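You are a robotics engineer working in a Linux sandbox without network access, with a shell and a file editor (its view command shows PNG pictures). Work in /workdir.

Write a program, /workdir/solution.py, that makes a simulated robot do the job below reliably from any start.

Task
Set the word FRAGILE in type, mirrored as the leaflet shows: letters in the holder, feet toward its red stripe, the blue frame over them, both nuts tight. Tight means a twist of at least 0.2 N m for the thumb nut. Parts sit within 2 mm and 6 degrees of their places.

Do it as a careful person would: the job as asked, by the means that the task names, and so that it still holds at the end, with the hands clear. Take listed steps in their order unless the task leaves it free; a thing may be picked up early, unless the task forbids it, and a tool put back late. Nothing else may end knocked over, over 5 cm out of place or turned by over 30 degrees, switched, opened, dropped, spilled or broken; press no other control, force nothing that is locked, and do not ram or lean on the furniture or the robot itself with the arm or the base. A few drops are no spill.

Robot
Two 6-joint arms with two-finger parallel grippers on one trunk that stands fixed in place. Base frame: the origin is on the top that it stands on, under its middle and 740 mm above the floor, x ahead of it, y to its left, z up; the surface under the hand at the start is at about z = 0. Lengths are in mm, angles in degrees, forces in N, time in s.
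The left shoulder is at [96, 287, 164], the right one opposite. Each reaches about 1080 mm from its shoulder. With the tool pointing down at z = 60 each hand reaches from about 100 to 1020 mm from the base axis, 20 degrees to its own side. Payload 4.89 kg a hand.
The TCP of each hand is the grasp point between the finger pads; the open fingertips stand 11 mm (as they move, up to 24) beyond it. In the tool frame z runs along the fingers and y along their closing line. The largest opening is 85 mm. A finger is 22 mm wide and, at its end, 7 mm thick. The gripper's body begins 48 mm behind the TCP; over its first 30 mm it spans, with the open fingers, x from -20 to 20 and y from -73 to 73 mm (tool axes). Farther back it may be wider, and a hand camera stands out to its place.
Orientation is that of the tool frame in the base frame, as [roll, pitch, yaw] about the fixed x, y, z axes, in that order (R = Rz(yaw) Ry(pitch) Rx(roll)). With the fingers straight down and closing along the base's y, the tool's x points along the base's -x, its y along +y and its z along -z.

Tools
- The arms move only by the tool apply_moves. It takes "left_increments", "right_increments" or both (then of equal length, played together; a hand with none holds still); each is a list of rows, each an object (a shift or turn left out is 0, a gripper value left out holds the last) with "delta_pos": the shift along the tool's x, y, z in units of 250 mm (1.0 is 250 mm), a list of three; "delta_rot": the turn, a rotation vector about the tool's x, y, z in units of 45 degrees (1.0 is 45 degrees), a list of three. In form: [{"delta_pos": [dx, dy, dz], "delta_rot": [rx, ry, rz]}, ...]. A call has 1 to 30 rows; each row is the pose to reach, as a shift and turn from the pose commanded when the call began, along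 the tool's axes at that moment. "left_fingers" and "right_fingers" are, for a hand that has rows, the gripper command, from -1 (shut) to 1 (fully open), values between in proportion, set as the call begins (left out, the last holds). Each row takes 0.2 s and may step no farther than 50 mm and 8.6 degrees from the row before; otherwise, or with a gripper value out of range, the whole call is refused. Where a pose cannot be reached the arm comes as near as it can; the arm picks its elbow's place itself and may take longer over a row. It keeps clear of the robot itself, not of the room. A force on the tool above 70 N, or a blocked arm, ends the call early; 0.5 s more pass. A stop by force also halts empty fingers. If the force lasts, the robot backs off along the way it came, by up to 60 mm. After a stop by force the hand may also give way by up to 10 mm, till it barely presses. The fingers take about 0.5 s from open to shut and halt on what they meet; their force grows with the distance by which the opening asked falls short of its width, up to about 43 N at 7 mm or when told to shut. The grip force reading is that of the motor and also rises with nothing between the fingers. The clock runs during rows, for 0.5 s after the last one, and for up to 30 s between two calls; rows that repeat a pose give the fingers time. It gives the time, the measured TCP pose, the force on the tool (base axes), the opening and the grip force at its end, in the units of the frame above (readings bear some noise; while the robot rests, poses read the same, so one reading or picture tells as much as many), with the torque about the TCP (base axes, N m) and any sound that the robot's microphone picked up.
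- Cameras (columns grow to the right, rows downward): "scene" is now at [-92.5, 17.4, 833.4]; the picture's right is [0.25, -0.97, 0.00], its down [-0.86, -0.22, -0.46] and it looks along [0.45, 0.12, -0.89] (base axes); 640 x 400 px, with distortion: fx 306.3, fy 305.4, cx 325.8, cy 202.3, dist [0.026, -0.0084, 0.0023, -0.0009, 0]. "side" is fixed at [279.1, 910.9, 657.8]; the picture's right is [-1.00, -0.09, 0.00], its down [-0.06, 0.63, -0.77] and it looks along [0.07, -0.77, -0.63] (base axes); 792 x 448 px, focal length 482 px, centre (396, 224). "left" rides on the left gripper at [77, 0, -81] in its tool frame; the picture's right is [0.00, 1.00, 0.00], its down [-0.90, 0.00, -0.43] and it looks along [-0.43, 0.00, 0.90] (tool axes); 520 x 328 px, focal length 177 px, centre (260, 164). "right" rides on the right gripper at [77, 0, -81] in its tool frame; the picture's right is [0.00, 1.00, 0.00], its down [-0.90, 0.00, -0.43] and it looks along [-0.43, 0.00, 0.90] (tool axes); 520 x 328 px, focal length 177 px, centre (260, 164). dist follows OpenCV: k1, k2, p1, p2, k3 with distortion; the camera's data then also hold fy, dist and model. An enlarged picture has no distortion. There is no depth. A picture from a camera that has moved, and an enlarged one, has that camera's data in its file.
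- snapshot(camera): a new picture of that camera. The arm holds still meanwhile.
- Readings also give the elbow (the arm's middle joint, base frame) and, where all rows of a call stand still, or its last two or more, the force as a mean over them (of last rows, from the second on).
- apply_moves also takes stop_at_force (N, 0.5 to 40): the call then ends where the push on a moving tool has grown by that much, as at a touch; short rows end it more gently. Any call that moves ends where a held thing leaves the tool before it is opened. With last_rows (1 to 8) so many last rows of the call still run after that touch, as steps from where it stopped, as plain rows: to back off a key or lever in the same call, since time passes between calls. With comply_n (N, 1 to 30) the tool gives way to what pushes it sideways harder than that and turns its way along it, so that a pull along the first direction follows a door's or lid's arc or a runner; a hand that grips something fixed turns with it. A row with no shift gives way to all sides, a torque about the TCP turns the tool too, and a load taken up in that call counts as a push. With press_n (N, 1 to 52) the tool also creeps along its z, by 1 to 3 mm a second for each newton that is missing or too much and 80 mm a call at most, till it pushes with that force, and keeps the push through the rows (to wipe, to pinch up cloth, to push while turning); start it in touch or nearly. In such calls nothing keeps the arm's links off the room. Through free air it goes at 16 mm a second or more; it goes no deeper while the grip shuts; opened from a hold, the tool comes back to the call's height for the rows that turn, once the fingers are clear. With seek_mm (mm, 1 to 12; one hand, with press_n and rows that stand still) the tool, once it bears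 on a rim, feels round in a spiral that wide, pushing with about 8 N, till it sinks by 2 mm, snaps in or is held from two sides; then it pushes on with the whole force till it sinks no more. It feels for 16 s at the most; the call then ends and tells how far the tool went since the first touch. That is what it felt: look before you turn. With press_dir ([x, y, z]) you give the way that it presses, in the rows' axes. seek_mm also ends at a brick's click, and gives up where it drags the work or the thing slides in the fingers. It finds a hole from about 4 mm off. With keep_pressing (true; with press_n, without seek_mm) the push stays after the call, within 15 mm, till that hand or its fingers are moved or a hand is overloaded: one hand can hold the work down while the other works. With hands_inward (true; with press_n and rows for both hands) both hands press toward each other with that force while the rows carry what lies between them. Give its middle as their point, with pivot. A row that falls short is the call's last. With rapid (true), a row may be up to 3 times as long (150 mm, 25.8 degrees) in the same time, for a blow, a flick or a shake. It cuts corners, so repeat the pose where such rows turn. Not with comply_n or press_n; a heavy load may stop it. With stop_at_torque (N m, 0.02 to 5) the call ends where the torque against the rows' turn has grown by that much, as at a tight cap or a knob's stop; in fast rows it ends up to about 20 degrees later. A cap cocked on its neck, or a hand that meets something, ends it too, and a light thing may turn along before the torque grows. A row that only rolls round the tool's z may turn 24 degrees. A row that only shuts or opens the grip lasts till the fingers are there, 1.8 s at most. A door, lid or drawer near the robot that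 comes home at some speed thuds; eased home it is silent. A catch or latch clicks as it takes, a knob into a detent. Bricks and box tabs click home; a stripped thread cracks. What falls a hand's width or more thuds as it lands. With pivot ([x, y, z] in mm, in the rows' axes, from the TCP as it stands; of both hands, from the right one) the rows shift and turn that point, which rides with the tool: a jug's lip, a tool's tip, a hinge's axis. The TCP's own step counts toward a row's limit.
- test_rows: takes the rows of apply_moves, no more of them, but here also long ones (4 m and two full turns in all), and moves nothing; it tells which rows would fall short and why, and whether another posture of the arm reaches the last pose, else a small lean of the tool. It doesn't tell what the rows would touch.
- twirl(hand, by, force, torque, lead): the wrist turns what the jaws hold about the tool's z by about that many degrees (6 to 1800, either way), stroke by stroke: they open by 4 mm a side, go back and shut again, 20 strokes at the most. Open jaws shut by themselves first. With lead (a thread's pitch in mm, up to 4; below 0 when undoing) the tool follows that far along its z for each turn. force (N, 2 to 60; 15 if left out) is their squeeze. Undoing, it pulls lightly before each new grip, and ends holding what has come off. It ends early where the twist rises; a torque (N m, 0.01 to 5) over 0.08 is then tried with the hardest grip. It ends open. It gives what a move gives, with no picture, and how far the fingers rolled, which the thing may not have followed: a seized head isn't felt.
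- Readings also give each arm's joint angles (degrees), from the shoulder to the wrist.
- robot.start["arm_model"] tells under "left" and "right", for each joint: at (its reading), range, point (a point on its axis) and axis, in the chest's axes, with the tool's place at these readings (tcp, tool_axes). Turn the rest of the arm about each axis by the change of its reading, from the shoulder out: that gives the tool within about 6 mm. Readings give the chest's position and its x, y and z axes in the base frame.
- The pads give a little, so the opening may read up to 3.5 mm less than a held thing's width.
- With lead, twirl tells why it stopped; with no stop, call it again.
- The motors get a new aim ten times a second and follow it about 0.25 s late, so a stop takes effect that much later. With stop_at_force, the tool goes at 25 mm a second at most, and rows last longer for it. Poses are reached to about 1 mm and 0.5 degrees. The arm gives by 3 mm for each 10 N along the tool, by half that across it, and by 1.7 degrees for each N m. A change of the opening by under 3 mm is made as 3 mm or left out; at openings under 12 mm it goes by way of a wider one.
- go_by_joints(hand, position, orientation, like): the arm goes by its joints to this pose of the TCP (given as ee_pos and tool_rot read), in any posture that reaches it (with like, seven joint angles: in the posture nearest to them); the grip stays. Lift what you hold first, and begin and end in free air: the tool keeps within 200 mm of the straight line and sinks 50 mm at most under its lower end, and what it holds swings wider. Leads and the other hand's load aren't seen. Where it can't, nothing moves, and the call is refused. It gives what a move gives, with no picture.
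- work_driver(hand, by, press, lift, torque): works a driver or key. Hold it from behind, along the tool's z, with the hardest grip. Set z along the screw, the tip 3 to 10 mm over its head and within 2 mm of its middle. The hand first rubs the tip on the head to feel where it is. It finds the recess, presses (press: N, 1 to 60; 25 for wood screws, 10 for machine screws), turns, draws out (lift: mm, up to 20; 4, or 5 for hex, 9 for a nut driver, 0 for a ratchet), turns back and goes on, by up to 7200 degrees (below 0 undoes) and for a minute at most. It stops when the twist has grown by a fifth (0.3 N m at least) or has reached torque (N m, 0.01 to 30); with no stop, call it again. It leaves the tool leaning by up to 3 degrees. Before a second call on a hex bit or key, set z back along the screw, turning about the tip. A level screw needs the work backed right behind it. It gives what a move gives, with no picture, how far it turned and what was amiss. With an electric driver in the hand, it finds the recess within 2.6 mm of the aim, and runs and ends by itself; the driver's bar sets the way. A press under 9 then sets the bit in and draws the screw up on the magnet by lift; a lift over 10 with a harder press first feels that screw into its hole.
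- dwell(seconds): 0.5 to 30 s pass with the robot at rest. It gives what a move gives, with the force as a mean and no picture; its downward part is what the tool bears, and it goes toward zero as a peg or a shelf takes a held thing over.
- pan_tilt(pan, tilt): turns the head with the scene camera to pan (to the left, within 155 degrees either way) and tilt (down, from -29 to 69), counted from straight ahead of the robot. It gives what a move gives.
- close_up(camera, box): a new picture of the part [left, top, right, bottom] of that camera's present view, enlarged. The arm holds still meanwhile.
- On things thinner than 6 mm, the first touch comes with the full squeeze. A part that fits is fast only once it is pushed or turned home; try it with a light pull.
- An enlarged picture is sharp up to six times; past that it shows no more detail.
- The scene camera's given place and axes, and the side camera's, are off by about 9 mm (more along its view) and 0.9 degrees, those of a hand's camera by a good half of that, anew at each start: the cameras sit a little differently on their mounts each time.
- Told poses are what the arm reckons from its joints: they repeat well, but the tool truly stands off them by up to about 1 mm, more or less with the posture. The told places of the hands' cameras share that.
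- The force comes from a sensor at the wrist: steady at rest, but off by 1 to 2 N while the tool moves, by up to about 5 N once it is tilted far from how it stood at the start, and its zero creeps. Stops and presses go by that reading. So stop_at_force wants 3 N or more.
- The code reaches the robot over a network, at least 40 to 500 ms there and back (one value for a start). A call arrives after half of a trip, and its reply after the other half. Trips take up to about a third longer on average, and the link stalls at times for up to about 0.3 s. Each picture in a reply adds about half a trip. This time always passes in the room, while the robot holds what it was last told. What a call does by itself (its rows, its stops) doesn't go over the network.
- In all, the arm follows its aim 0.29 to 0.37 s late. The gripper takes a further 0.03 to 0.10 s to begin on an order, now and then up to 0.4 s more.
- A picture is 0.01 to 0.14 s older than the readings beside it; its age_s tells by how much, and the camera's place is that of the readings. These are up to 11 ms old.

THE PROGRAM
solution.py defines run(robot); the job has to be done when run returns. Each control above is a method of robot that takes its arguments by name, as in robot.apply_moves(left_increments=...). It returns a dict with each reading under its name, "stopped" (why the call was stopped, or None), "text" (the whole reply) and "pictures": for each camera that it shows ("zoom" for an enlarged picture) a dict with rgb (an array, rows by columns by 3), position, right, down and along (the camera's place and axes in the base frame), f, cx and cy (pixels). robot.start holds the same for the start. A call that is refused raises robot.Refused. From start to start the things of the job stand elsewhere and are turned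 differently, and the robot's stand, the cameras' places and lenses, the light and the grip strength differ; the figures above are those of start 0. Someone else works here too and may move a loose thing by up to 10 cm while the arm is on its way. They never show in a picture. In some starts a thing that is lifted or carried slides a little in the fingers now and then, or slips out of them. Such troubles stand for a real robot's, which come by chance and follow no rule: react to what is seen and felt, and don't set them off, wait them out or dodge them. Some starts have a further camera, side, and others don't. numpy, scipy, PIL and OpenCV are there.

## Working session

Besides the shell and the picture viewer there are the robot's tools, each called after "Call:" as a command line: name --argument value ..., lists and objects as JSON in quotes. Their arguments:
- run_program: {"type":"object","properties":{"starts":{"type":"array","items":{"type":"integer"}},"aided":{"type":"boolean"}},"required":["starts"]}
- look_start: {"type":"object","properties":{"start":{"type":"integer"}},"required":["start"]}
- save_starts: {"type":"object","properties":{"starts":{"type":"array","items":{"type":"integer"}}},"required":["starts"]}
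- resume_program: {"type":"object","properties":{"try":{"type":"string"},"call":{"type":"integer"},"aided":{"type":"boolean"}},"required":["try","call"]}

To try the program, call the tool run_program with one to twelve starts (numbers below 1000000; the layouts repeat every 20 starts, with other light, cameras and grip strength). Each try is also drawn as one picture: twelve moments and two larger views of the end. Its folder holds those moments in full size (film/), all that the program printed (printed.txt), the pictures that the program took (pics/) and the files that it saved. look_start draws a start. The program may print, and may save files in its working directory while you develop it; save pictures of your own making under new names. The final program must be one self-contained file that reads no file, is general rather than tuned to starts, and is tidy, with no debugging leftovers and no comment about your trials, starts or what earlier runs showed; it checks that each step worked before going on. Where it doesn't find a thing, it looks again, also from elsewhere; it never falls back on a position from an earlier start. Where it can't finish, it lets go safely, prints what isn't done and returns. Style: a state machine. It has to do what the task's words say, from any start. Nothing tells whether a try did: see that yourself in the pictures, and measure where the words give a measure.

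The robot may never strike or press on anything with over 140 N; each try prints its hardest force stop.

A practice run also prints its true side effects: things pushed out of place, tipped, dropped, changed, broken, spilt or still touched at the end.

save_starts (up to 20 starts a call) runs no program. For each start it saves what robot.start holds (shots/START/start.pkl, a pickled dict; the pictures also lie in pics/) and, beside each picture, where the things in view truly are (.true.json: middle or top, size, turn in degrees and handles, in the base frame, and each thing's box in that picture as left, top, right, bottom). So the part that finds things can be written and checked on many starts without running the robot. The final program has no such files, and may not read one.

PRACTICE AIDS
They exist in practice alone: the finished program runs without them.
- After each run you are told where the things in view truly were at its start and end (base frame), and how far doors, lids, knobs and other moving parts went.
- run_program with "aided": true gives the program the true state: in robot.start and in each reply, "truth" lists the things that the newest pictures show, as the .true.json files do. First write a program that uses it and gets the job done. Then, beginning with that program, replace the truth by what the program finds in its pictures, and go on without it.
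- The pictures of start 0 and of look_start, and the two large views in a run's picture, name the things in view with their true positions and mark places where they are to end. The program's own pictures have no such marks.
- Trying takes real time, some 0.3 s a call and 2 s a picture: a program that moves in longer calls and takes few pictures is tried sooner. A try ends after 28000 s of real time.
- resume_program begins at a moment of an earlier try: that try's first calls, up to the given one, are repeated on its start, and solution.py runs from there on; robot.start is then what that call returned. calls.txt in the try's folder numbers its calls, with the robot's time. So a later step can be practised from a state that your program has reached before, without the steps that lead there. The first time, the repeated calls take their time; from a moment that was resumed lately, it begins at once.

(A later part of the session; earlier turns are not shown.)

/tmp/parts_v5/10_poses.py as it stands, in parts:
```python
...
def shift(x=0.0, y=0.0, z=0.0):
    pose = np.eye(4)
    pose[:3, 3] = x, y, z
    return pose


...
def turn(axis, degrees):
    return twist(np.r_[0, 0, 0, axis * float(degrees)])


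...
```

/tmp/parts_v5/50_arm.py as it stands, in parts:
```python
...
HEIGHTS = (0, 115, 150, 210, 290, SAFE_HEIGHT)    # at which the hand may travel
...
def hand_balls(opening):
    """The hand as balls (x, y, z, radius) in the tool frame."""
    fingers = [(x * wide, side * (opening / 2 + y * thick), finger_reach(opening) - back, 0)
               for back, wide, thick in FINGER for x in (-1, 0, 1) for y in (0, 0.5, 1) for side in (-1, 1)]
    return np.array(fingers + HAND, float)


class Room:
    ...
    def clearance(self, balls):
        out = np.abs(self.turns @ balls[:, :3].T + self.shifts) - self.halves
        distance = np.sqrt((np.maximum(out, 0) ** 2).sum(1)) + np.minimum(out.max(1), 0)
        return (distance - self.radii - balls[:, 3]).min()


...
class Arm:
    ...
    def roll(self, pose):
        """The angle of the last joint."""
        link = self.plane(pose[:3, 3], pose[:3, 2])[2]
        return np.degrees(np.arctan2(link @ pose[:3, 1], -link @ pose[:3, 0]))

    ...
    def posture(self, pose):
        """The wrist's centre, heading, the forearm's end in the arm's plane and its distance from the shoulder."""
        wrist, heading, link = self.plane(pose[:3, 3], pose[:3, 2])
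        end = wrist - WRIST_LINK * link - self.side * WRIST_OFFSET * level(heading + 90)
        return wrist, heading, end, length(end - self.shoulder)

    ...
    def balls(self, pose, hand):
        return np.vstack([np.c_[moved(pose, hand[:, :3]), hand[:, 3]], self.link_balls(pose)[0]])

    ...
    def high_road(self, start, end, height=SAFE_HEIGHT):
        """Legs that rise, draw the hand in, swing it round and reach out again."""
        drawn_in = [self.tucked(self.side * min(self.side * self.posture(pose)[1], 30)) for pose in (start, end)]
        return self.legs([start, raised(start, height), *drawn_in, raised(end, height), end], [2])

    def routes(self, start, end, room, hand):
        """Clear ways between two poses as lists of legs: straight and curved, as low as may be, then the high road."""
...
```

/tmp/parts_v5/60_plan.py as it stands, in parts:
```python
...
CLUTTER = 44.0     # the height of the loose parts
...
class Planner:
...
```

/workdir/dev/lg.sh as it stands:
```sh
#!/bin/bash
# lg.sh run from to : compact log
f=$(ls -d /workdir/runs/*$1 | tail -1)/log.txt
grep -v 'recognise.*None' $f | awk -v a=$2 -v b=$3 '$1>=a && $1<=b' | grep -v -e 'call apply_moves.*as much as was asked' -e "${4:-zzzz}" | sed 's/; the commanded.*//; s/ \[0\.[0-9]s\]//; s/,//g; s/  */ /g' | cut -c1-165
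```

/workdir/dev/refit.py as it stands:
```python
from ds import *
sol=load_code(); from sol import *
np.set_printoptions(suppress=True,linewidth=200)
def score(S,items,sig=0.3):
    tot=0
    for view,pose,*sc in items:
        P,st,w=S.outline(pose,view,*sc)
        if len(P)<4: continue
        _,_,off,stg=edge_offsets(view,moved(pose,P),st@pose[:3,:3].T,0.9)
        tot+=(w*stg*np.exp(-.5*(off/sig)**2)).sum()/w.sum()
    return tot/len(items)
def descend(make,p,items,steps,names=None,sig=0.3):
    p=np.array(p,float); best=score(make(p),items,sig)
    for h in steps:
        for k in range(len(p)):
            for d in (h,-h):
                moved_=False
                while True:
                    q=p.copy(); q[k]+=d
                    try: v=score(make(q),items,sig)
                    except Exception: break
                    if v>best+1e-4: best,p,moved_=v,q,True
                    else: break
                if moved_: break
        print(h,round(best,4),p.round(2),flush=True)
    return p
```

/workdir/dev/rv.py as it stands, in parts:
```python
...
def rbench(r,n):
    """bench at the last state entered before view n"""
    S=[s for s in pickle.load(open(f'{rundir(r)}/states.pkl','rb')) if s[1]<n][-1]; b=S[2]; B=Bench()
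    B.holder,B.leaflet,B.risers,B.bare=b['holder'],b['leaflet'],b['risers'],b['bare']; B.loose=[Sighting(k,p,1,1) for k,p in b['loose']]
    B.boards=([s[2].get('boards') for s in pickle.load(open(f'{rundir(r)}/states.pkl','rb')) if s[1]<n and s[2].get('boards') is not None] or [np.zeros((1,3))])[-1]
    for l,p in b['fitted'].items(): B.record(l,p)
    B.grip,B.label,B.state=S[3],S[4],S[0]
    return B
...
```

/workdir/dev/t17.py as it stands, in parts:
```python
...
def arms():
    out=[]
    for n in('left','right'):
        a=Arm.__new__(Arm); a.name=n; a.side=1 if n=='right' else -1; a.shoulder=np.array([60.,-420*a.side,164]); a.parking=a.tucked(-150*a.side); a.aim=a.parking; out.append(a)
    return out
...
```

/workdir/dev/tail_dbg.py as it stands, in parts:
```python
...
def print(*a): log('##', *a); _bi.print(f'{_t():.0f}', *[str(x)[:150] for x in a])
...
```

```bash
cd /workdir/dev; ./lg.sh 026_start211 640 680 | cut -c1-200 | head -50;  ./lg.sh 026_start214 780 812 | cut -c1-220 | head -30; ./lg.sh 026_start214 1715 1730 | cut -c1-220 | head -30
```

```text
 641.3 ## retry E
 641.3 ALIGN E
 641.3 see_held v147 [383.2 55.7 68.1 -77.6 0.2] sh 0.93 slid [ 1.1 0. -0.3] -0.4d
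 641.3 find_holder v147 ([399.2 -15.2 0.8 -78.0 0.2] 0.74)
 641.3 INSERT E
 644.5 feel True to [385.5 56.8 62.6 -78.0 179.4] at [384.8 56.2 79.2 -77.8 179.5] F [ 1.7 -1.6 1.1]
 646.0 ## retry E
 646.0 ALIGN E
 646.0 see_held v148 [384.8 56.2 68.2 -77.8 0.2] sh 0.93 slid [ 1. -0.1 -0.2] -0.4d
 646.0 find_holder v148 ([399.1 -14.9 0.7 -78.0 0.1] 0.74)
 646.0 INSERT E
 649.3 feel True to [384.9 56.3 62.3 -78.1 179.4] at [385.6 55.7 77.9 -78.4 179.4] F [ 1. -2.8 1.8]
 650.8 ## retry E
 650.8 ALIGN E
 650.8 see_held v149 [383.7 55.8 68.8 -78.3 0.1] sh 0.93 slid [ 1. -0. -0.3] -0.4d
 650.8 find_holder v149 ([398.8 -14.4 -0.5 -77.9 0.2] 0.73)
 650.8 INSERT E
 654.0 feel True to [384.5 57.5 60.6 -77.7 179.6] at [384.8 57.1 80.3 -77.8 179.5] F [ 0.8 -0.9 1.2]
 655.5 ## INSERT: the E stops 30 mm above its place
 655.5 RECOVER E
 662.0 travel right [226.8 367.6 105.9 54.7 179.5] True
 664.2 call apply_moves stopped in row 8 (right hand): the held thing left the tool
 664.2 feel True to [226.7 367.6 51.9 54.7 179.4] at [226.6 367.4 76.7 54.6 179.3] F [ 0.3 -0.5 0.2]
 666.0 set_fingers 11.0 -> 10.8
 669.1 feel False to [226.3 366.9 131.6 54.6 179.4] at [226.6 366.9 131.8 54.6 179.2] F [ 1.3 -0.3 -0.1]
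 669.1 SURVEY E
 669.1 set_fingers 85.0 -> 85.2
 669.1 test_rows 20 right hand would fall short: row 19 20 (row 19: joint 6 at its end (1 is at the shoulder); short by 69.0 mm and 179.0 degrees; another posture of
 671.0 ## SURVEY: the right arm stopped: it fell short
 671.0 RECOVER E
 671.0 SURVEY E
 671.0 set_fingers 85.0 -> 85.2
 671.0 test_rows 19 right hand would fall short: row 18 19 (row 18: joint 6 at its end (1 is at the shoulder); short by 69.0 mm and 179.0 degrees; another posture of
 672.5 ## SURVEY: the right arm stopped: it fell short
 672.5 RECOVER E
 672.5 SURVEY E
 672.5 set_fingers 85.0 -> 85.2
 672.5 test_rows 19 right hand would fall short: row 18 19 (row 18: joint 6 at its end (1 is at the shoulder); short by 69.0 mm and 179.0 degrees; another posture of
 674.0 ## SURVEY: the right arm stopped: it fell short
 674.0 RECOVER E
 674.0 SURVEY E
 674.0 set_fingers 85.0 -> 85.2
 674.0 test_rows 19 right hand would fall short: row 18 19 (row 18: joint 6 at its end (1 is at the shoulder); short by 69.0 mm and 179.0 degrees; another posture of
 675.5 ## SURVEY: the right arm stopped: it fell short
 675.5 RECOVER E
 675.5 SURVEY E
 675.5 set_fingers 85.0 -> 85.2
 675.5 test_rows 19 right hand would fall short: row 18 19 (row 18: joint 6 at its end (1 is at the shoulder); short by 69.0 mm and 179.0 degrees; another posture of
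 677.0 ## SURVEY: the right arm stopped: it fell short
 677.0 GIVE_UP E
 780.8 travel right [333.4 -68.6 107.8 -105.0 180.0] True
 780.8 CHOOSE 
 780.8 SEARCH 
 785.7 travel right [447.3 -533.2 107.8 180.0 180.0] True
 785.7 CHOOSE 
 785.7 SEARCH 
 790.4 travel right [426.3 -140.6 107.8 -120.0 180.0] True
 790.4 CHOOSE 
 790.4 SEARCH 
 794.7 travel right [449.4 34.4 107.8 -60.0 180.0] True
 794.7 CHOOSE 
 794.7 SEARCH 
 800.1 travel right [232.8 387.1 107.8 15.0 180.0] True
 800.1 CHOOSE 
 800.1 SEARCH 
 804.1 ## SEARCH: the right arm stopped: it fell short
 804.1 RECOVER 
 804.1 SURVEY 
 806.9 set_fingers 85.0 -> 84.8
 1715.1 travel right [168.3 -100.7 107.8 -90.0 180.0] True
 1715.1 CHOOSE 
 1715.1 SEARCH 
 1720.5 travel right [223.7 391.9 107.8 15.0 180.0] True
 1720.5 CHOOSE 
 1720.5 SEARCH 
 1720.5 ## SEARCH: no part that can be taken was found for: E
 1720.5 RECOVER 
 1720.5 SURVEY 
 1720.5 set_fingers 85.0 -> 84.8
 1723.2 ## SURVEY: the right arm stopped: it fell short
 1723.2 RECOVER 
 1723.2 SURVEY 
 1723.2 set_fingers 85.0 -> 84.8
```

```bash
cd /workdir/runs; grep 'test_rows' 026_start211/log.txt | tail -7 | cut -c1-330; tail -30 026_start211/calls.txt | cut -c1-250; grep -n -E '^ *[0-9]+.* (80[0-7]|172[0-6])\.[0-9]' 026_start214/calls.txt | cut -c1-250 | head -40
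```

```text
  669.1    test_rows 20 right hand would fall short: row 19, 20 (row 19: joint 6 at its end (1 is at the shoulder); short by 69.0 mm and 179.0 degrees; another posture of the arm reaches the last pose)
  671.0    test_rows 19 right hand would fall short: row 18, 19 (row 18: joint 6 at its end (1 is at the shoulder); short by 69.0 mm and 179.0 degrees; another posture of the arm reaches the last pose)
  672.5    test_rows 19 right hand would fall short: row 18, 19 (row 18: joint 6 at its end (1 is at the shoulder); short by 69.0 mm and 179.0 degrees; another posture of the arm reaches the last pose)
  674.0    test_rows 19 right hand would fall short: row 18, 19 (row 18: joint 6 at its end (1 is at the shoulder); short by 69.0 mm and 179.0 degrees; another posture of the arm reaches the last pose)
  675.5    test_rows 19 right hand would fall short: row 18, 19 (row 18: joint 6 at its end (1 is at the shoulder); short by 69.0 mm and 179.0 degrees; another posture of the arm reaches the last pose)
  677.0    test_rows 19 right hand would fall short: row 18, 19 (row 18: joint 6 at its end (1 is at the shoulder); short by 69.0 mm and 179.0 degrees; another posture of the arm reaches the last pose)
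387 636.9 s close_up
388 639.7 s apply_moves
389 641.3 s apply_moves
390 641.6 s close_up
391 644.5 s apply_moves
392 646.0 s apply_moves
393 646.3 s close_up
394 649.3 s apply_moves
395 650.8 s apply_moves
396 651.1 s close_up
397 654.0 s apply_moves
398 655.5 s apply_moves
399 657.1 s apply_moves
400 657.4 s test_rows
401 662.0 s apply_moves
402 664.2 s apply_moves
403 666.0 s apply_moves
404 669.1 s apply_moves
405 669.4 s test_rows
406 671.0 s apply_moves
407 671.3 s test_rows
408 672.5 s apply_moves
409 672.9 s test_rows
410 674.0 s apply_moves
411 674.3 s test_rows
412 675.5 s apply_moves
413 675.8 s test_rows
414 677.0 s apply_moves
415 677.3 s test_rows
416 678.5 s apply_moves
488:488 800.1 s apply_moves
489:489 800.5 s close_up
490:490 804.1 s apply_moves
491:491 806.9 s apply_moves
492:492 807.2 s test_rows
1064:1064 1720.5 s apply_moves
1065:1065 1720.8 s close_up
1066:1066 1723.2 s apply_moves
1067:1067 1723.6 s test_rows
```

```bash
cd /workdir/dev; export OMP_NUM_THREADS=1; cat > t44.py <<'E'
from rv import *
from t17 import arms
for r,n,p in (('026_start211',149,(226.6,366.9,131.8,54.6)),('026_start214',150,(232.8,387.1,107.8,15))):
    B=rbench(r,n); A=arms(); a=A[1]; Pn=Planner(B,A); a.aim=shift(*p[:3])@turn(Z,p[3])@turn(X,179.4)
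    room=Pn.room(a,CLUTTER); hand=hand_balls(85)
    print('roll',a.roll(a.aim),'heading',a.posture(a.aim)[1],'stretch',a.posture(a.aim)[3],'routes',[sum(map(len,l)) for l in a.routes(a.aim,a.parking,room,hand)])
    for h in HEIGHTS[2:]:
        poses=sum(a.high_road(a.aim,a.parking,h),[])
        print(h,' '.join(f'{room.clearance(a.balls(q,hand)):.0f}/{a.posture(q)[3]:.0f}' for q in poses[:22]))
E
python t44.py
```

```text
roll -165.96559879390455 heading 68.6336621013261 stretch 725.2113707220747 routes [57]
150 17/731 30/716 46/701 62/687 76/674 80/660 86/648 94/636 104/624 115/613 128/603 140/593 137/583 136/575 135/567 136/559 137/553 140/547 143/541 147/536 152/532 158/529
210 16/737 13/752 28/737 29/722 32/708 39/695 48/681 59/669 71/656 85/644 100/633 115/622 131/612 137/602 136/592 135/584 136/575 137/568 140/561 143/554 147/548 152/543
290 16/738 13/752 -3/768 -30/786 -26/771 -18/756 -7/741 6/727 22/713 38/700 54/687 72/674 89/662 107/650 125/639 137/628 136/617 135/607 136/598 137/588 140/580 143/572
360.0 16/737 14/751 0/766 -26/783 -41/801 -36/821 -31/805 -21/790 -9/774 6/760 21/745 38/731 55/717 73/703 90/690 108/677 126/664 137/652 136/640 135/629 136/618 137/607
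roll -126.32066217742643 heading 68.67783852730233 stretch 740.6319067614136 routes []
150 4/752 26/732 49/713 72/695 75/677 82/660 92/644 105/629 121/614 137/601 143/589 140/578 140/567 141/558 143/550 147/543 152/537 159/532 166/528 173/524 181/522 190/521
210 8/750 -2/761 -4/773 17/753 29/734 34/715 43/697 55/680 71/664 89/648 108/633 128/620 143/606 140/594 140/583 141/573 143/563 147/555 152/547 159/541 166/535 173/530
290 7/751 -3/762 -8/775 -17/790 -21/806 -21/786 -14/766 -2/747 15/729 34/711 55/694 77/677 99/661 121/646 143/632 140/618 140/605 141/593 143/582 147/571 152/562 159/553
360.0 5/752 -4/766 -13/782 -17/800 -30/819 -26/840 -25/819 -17/799 -3/779 15/759 35/740 56/722 78/704 100/687 123/671 143/655 140/640 140/625 141/611 143/598 147/586 152/574
```

```bash
cd /workdir/dev; wc -l parts/*.py; cat parts/00_head.py parts/10_poses.py parts/20_camera.py parts/30_shapes.py
```

```text
    24 parts/00_head.py
    71 parts/10_poses.py
    90 parts/20_camera.py
   162 parts/30_shapes.py
   146 parts/32_match.py
   218 parts/33_recognise.py
    86 parts/34_overview.py
   221 parts/40_bench.py
   251 parts/50_arm.py
   220 parts/60_plan.py
   492 parts/70_job.py
  1981 total
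"""Sets FRAGILE in the type holder, lays the frame over it and tightens both thumb nuts.

Lengths are in mm, angles in degrees, and poses are 4 x 4 matrices in the base frame.
"""
import copy
import itertools
from dataclasses import dataclass, replace
from enum import Enum

import cv2
import numpy as np
from scipy import ndimage
from scipy.spatial import ConvexHull
from scipy.spatial.transform import Rotation

WORD = 'FRAGILE'
X, Y, Z = np.eye(3)
inv = np.linalg.inv


class Setback(Exception):
    """A step didn't work."""


# ---------------------------------------------------------------- poses

def length(v):
    return np.linalg.norm(v, axis=-1)


def unit(v):
    return v / np.maximum(length(v), 1e-12)[..., None]


def cross(a, b):
    return np.array([a[1] * b[2] - a[2] * b[1], a[2] * b[0] - a[0] * b[2], a[0] * b[1] - a[1] * b[0]])


def shift(x=0.0, y=0.0, z=0.0):
    pose = np.eye(4)
    pose[:3, 3] = x, y, z
    return pose


def twist(step):
    """The pose of a shift (first three values) and a rotation vector (last three)."""
    pose = shift(*step[:3])
    pose[:3, :3] = cv2.Rodrigues(np.radians(step[3:]))[0]
    return pose


def untwist(pose):
    return np.r_[pose[:3, 3], Rotation.from_matrix(pose[:3, :3]).as_rotvec(degrees=True)]


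def turn(axis, degrees):
    return twist(np.r_[0, 0, 0, axis * float(degrees)])


def axes(x, z, origin):
    """The pose with this z axis and an x axis as near as may be to the one given."""
    y = unit(cross(z, x))
    pose = shift(*origin)
    pose[:3, :3] = np.column_stack([cross(y, z), y, z])
    return pose


def moved(pose, points):
    return np.asarray(points) @ pose[:3, :3].T + pose[:3, 3]


def gap(a, b):
    """Distance and angle between two poses."""
    step = inv(a) @ b
    return length(step[:3, 3]), np.degrees(np.arccos(np.clip((np.trace(step) - 2) / 2, -1, 1)))


def angle(a, b):
    return np.degrees(np.arccos(np.clip(a @ b, -1, 1)))


def level(degrees):
    return np.array([np.cos(np.radians(degrees)), np.sin(np.radians(degrees)), 0.0])


def levelled(pose):
    """The pose laid flat on the table."""
    return axes(pose[:3, 0], Z, pose[:3, 3] * (1, 1, 0))


def raised(pose, height):
    """The pose, lifted to this height if it is lower."""
    return shift(z=max(0.0, height - pose[2, 3])) @ pose


# ---------------------------------------------------------------- cameras

def camera_pose(picture):
    return axes(np.asarray(picture['right']), unit(np.asarray(picture['along'])), picture['position'])


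class Camera:
    """A camera that rides on something; `error` is how it truly sits against the place that it tells."""

    def __init__(self, robot, name, carrier, spread):
        self.robot, self.name, self.carrier, self.spread = robot, name, carrier, spread
        picture = robot.snapshot(camera=name)['pictures'][name]
        self.size = np.array(picture['rgb'].shape[1::-1], float)
        self.focal, self.centre = picture['f'], np.array([picture['cx'], picture['cy']])
        self.mount = inv(carrier()) @ camera_pose(picture)
        self.error, self.calibrated = np.eye(4), False

    def pixels(self, points):
        local = moved(inv(self.carrier() @ self.mount @ self.error), points)
        return self.centre + self.focal * local[..., :2] / np.maximum(local[..., 2:], 1)

    def enlarge(self, pixel, zoom):
        size = self.size / np.clip(zoom, 1.01, 6)
        corner = np.clip(pixel - size / 2, 0, self.size - size - 0.01)
        reply = self.robot.close_up(camera=self.name, box=np.r_[corner, corner + size].tolist())
        picture = reply['pictures']['zoom']
        return View(picture['rgb'], camera_pose(picture), picture['f'], (picture['cx'], picture['cy']), self)

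    def look(self, point, zoom):
        return self.enlarge(self.pixels(point), zoom)


class View:
    """A picture without distortion and the pose of its camera (x right, y down, z along the view)."""

    def __init__(self, rgb, told, focal, centre, camera):
        self.told, self.focal, self.centre, self.camera = told, focal, np.asarray(centre), camera
        self.size = np.array(rgb.shape[1::-1])
        self.screens = []    # shapes, with their poses, that hide what lies behind them
        self.tones = np.log(cv2.GaussianBlur(rgb.astype(np.float32), (0, 0), 0.7) + 6)

    @property
    def pose(self):
        return self.told @ self.camera.error

    @property
    def tool(self):
        return self.told @ inv(self.camera.mount)

    @property
    def eye(self):
        return self.pose[:3, 3]

    def pixels(self, points):
        local = moved(inv(self.pose), points)
        return self.centre + self.focal * local[..., :2] / np.maximum(local[..., 2:], 1)

    def margin(self, points):
        """How far inside the picture the points lie, in pixels."""
        return (self.size / 2 - np.abs(self.pixels(points) - self.size / 2)).min(-1)

    def shows(self, points, screens=()):
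        shown = self.margin(points) > 3
        for shape, pose in [*self.screens, *screens]:
            shown &= shape.strike(moved(inv(pose), self.eye), moved(inv(pose), points))[0] > 1
        return shown

    def sample(self, points):
        """Logarithmic colours seen at a grid of points."""
        where = (self.pixels(points) - 0.5).astype(np.float32)
        return cv2.remap(self.tones, where, None, cv2.INTER_LINEAR, borderMode=cv2.BORDER_REPLICATE)

    def bluish(self):
        """This view with nothing left in it but what is blue."""
        red, green, blue = np.moveaxis(np.exp(self.tones), 2, 0)
        view = copy.copy(self)
        view.tones = np.dstack([np.log(np.maximum(np.minimum(blue - 1.3 * red, blue - 1.1 * green), 0) + 12)] * 3)
        return view

    def onto(self, points, height):
        """Where the lines of sight through the points meet this height."""
        eye = self.eye
        return eye + (points - eye) * (height - eye[2]) / (points[..., 2:] - eye[2])


def grid(xs, ys, z=0.0):
    """Points with x along the first index and y along the second."""
    return np.stack(np.broadcast_arrays(np.asarray(xs, float)[:, None], np.asarray(ys, float)[None], z), -1)


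# ---------------------------------------------------------------- shapes

BRONZE, BRASS, STEEL, STUD, DIVIDER, BLUE, BLACK = range(7)
CREASES = np.array([0.6, 0.4, 0.5, 0.0, 0.2, 0.5, 0.0])    # how well an edge shows between two faces of one stuff

PITCH, FLOOR, PAD_TOP, STUD_PLACE, STUD_TOP = 24.0, 14.0, 23.0, 123.0, 40.0
PLATE_TOP, LETTER_HEIGHT, FRAME_HEIGHT, NUT_HEIGHT = 33.0, 36.0, 8.0, 13.0
BOARD_HEIGHT, RISER_HEIGHT = 6.0, 18.0    # the boards on which the parts lie, and the two risers under the frame
FRAME_TOP = PAD_TOP + FRAME_HEIGHT


def oblong(x0, x1, y0, y1):
    return [(x0, y0), (x1, y0), (x1, y1), (x0, y1)]


def ring(radius, x=0.0, sides=12):
    return [radius * level(360 * k / sides)[:2] + (x, 0) for k in range(sides)]


def prism(outline, bottom, top, stuff):
    return np.array([(x, y, z) for z in (bottom, top) for x, y in outline], float), stuff


class Shape:
    """Convex solids, each given as (corners, stuff), with points along their edges."""

    def __init__(self, solids, spacing=2.0):
        self.solids = solids
        self.corners = np.vstack([corners for corners, _ in solids])
        self.middle = (self.corners.min(0) + self.corners.max(0)) / 2
        self.stuffs = np.array([stuff for _, stuff in solids])
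        faces, samples = [], []
        for corners, _ in solids:
            planes = np.unique(np.round(ConvexHull(corners).equations, 5), axis=0)
            faces.append(planes)
            on = (np.abs(corners @ planes[:, :3].T + planes[:, 3]) < 0.01).astype(int)
            for a, b in corners[np.argwhere(np.triu(on @ on.T, 1) >= 2)]:
                count = int(round(length(b - a) / spacing + 0.15))
                samples += [np.r_[a + (b - a) * (k + 0.5) / count, (b - a) / count] for k in range(count)]
        self.planes = np.array([np.resize(planes, (max(map(len, faces)), 4)) for planes in faces])
        self.points, self.steps = np.hsplit(np.array(samples), 2)

    def boxes(self, pose, radius=0.0):
        """Its solids as blocks for a Room."""
        return [(pose @ shift(*(corners.max(0) + corners.min(0)) / 2), np.ptp(corners, axis=0) / 2, radius)
                for corners, stuff in self.solids if stuff not in (BLACK, DIVIDER)]

    def placed(self, pose):
        return [(moved(pose, corners), stuff) for corners, stuff in self.solids]

    def strike(self, eye, targets):
        """Where rays from the eye through the targets first meet it: share of the way, stuff and normal."""
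        normals = self.planes[..., :3].astype(np.float32)
        rate = ((targets - eye).astype(np.float32) @ normals.reshape(-1, 3).T).reshape(-1, *normals.shape[:2])
        share = -(normals @ eye + self.planes[..., 3]).astype(np.float32) / np.where(rate == 0, 1e-9, rate)
        entries = np.where(rate < 0, share, 0)
        entry = entries.max(2)
        entry[(entry > np.where(rate < 0, 9, share).min(2)) | (entry <= 0)] = 9
        rays, solid = np.arange(len(targets)), entry.argmin(1)
        share = entry[rays, solid]
        return share, np.where(share < 9, self.stuffs[solid], -1), normals[solid, entries[rays, solid].argmax(1)]

    def outline(self, pose, view, screens=()):
        """Edge points that show in the view, their steps along the edge, and their weights."""
        eye = moved(inv(pose), view.eye)
        inside = view.shows(moved(pose, self.points), screens)
        points, steps = self.points[inside], self.steps[inside]
        aside = np.cross(steps, unit(points - eye))
        (near, stuff, normal), (near2, stuff2, normal2) = (
            self.strike(eye, points + side * unit(aside)) for side in (-0.12, 0.12))
        distance = length(points - eye)
        crease = ((normal * normal2).sum(1) < 0.8) | (np.abs(near - near2) * distance > 3)
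        weights = np.where(stuff != stuff2, 1, crease * CREASES[stuff]) * length(aside)
        weights *= np.abs(np.minimum(near, near2) - 1) * distance < 1.2
        return points[weights > 0.1], steps[weights > 0.1], weights[weights > 0.1]


STEM, MIDDLE_STEM = oblong(4, 8, -10, 10), oblong(-2, 2, -10, 10)
TOP_BAR, MIDDLE_BAR, FOOT_BAR = oblong(-8, 8, 6, 10), oblong(-5, 8, -2, 2), oblong(-8, 8, -10, -6)
BOWL = [oblong(-4, 8, 6, 10), oblong(-4, 8, -2, 2), [(-4, 10), (-8, 7), (-8, 1), (-4, -2)]]
GLYPHS = {    # mirrored, as they stand on the type
    'F': [STEM, TOP_BAR, MIDDLE_BAR],
    'R': [STEM, *BOWL, [(-4.2, -2), (-0.3, -2), (-4, -10), (-8, -10)]],
    'A': [[(-8, -10), (-2, 10), (2, 10), (-4, -10)], [(8, -10), (2, 10), (-2, 10), (4, -10)], oblong(-4, 4, -6, -2)],
    'G': [oblong(-7, 4, 6, 10), [(4, 10), (8, 6.5), (8, -6.5), (4, -10)], oblong(-4, 4, -10, -6),
          [(-4, -10), (-8, -7), (-8, 1), (-4, 1)], oblong(-5, 0, -2.2, 1)],
    'I': [MIDDLE_STEM],
    'L': [STEM, FOOT_BAR],
    'E': [STEM, TOP_BAR, MIDDLE_BAR, FOOT_BAR],
    'P': [STEM, *BOWL],
    'T': [MIDDLE_STEM, TOP_BAR],
}
TYPE_BODY = [prism(oblong(-10.3, 10.3, -17.7, 17.7), 0, 8, BRONZE),
             prism(oblong(-10.3, 10.3, -12.4, 12.4), 8, 31, BRONZE),
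             prism(oblong(-9.5, 9.5, -11.6, 11.6), 31, PLATE_TOP, BRASS)]
SHAPES = {name: Shape(TYPE_BODY + [prism(stroke, PLATE_TOP, LETTER_HEIGHT, BLACK) for stroke in strokes])
          for name, strokes in GLYPHS.items()}
SHAPES['letter'] = Shape(TYPE_BODY)
SHAPES['nut'] = Shape([prism(ring(13), 4, NUT_HEIGHT, BRASS), prism(ring(7), 0, 4, BRASS),
                       prism(ring(3.2), -0.05, NUT_HEIGHT + 0.05, BLACK)])


def frame_solids():
    """The frame, with x along it. The dark lower rim of its window, which hardly shows, is cut back."""
    def section(inner, outer):
        return (outer, 0), (outer, FRAME_HEIGHT), (inner, FRAME_HEIGHT), (inner, 1), (inner + 1.5, 0)

    solids = []
    for s in (-1, 1):
        solids.append((np.array([(x, s * y, z) for x in (-136, 136) for y, z in section(13.5, 23.9)]), BLUE))
        solids.append((np.array([(s * x, y, z) for y in (-18, 18) for x, z in section(84.9, 136)]), BLUE))
        solids.append(prism(ring(3.8, s * STUD_PLACE), -0.05, FRAME_HEIGHT + 0.05, BLACK))
    return solids


def stud_solid(x, bottom, sides):
    sections = ((3, bottom), (3, STUD_TOP - 1), (2.1, STUD_TOP))
    return np.array([(*spot, z) for radius, z in sections for spot in ring(radius, x, sides)]), STUD


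def holder_solids():
    """The holder: x runs along it and its red stripe is on the side toward -y."""
    solids = [prism(oblong(-139.1, 139.1, -26.9, 26.9), 0, FLOOR, STEEL)]
    for s in (-1, 1):
        solids.append(prism(oblong(s * 111.2, s * 134.5, -21.8, 21.8), FLOOR, PAD_TOP, STEEL))
        rail = ((18.25, FLOOR), (25.4, FLOOR), (25.4, 21.3), (19.3, 21.3), (18.25, 18.3))
        solids.append((np.array([(x, s * y, z) for x in (-83.9, 83.9) for y, z in rail]), STEEL))
        solids.append(stud_solid(s * STUD_PLACE, PAD_TOP, 8))
    for k in range(len(WORD) + 1):
        roof = ((-1.2, FLOOR), (1.2, FLOOR), (1.2, 17.4), (0, 20.3), (-1.2, 17.4))
        solids.append((np.array([((k - 3.5) * PITCH + x, y, z) for y in (-19, 19) for x, z in roof]), DIVIDER))
    return solids


SHAPES['frame'] = Shape(frame_solids(), 3.0)
SHAPES['holder'] = Shape(holder_solids(), 3.5)
SHAPES['stud'] = Shape([(stud_solid(0, FRAME_TOP, 12)[0] - FRAME_TOP * Z, STUD)], 0.8)    # the end above the frame


def finger_reach(opening):
    """How far the fingertips stand beyond the TCP."""
    return 11.1 + 0.96 * (np.sqrt(57.15 ** 2 - (opening / 2 - 4.9) ** 2) - 43.04)


def finger_pads(opening):
    """The two pads in the tool frame."""
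    tip = finger_reach(opening)
    face = [(s * x, tip - back) for s in (-1, 1) for x, back in ((11.1, 37.5), (11.1, 3.7), (8, 0))]
    return Shape([(np.array([(x, s * (opening / 2 + y), z) for x, z in face for y in layer]), stuff)
                  for s in (-1, 1) for layer, stuff in (((0.1, 1.3), BLACK), ((1.3, 6.4), STEEL))], 1.5)


def finger_screen(opening):
    """All of the hand that its camera sees, drawn generously, in the tool frame."""
    tip, half = finger_reach(opening), opening / 2
    pad = [(11.7, half - 0.4, half + 7, tip + 0.5), (11.7, half - 0.4, half + 12, tip - 12),
           (11.7, half - 0.4, half + 16, tip - 39)]
    links = [(20, half + 3, half + 13, tip - 38), (20, half - 1, half + 36, tip - 46), (20, 0, 73, -75)]
    return Shape([(np.array([(x * wide, s * y, z) for wide, *ys, z in sections for x in (-1, 1) for y in ys]), BLACK)
                  for s in (-1, 1) for sections in (pad, links)], 9)
```

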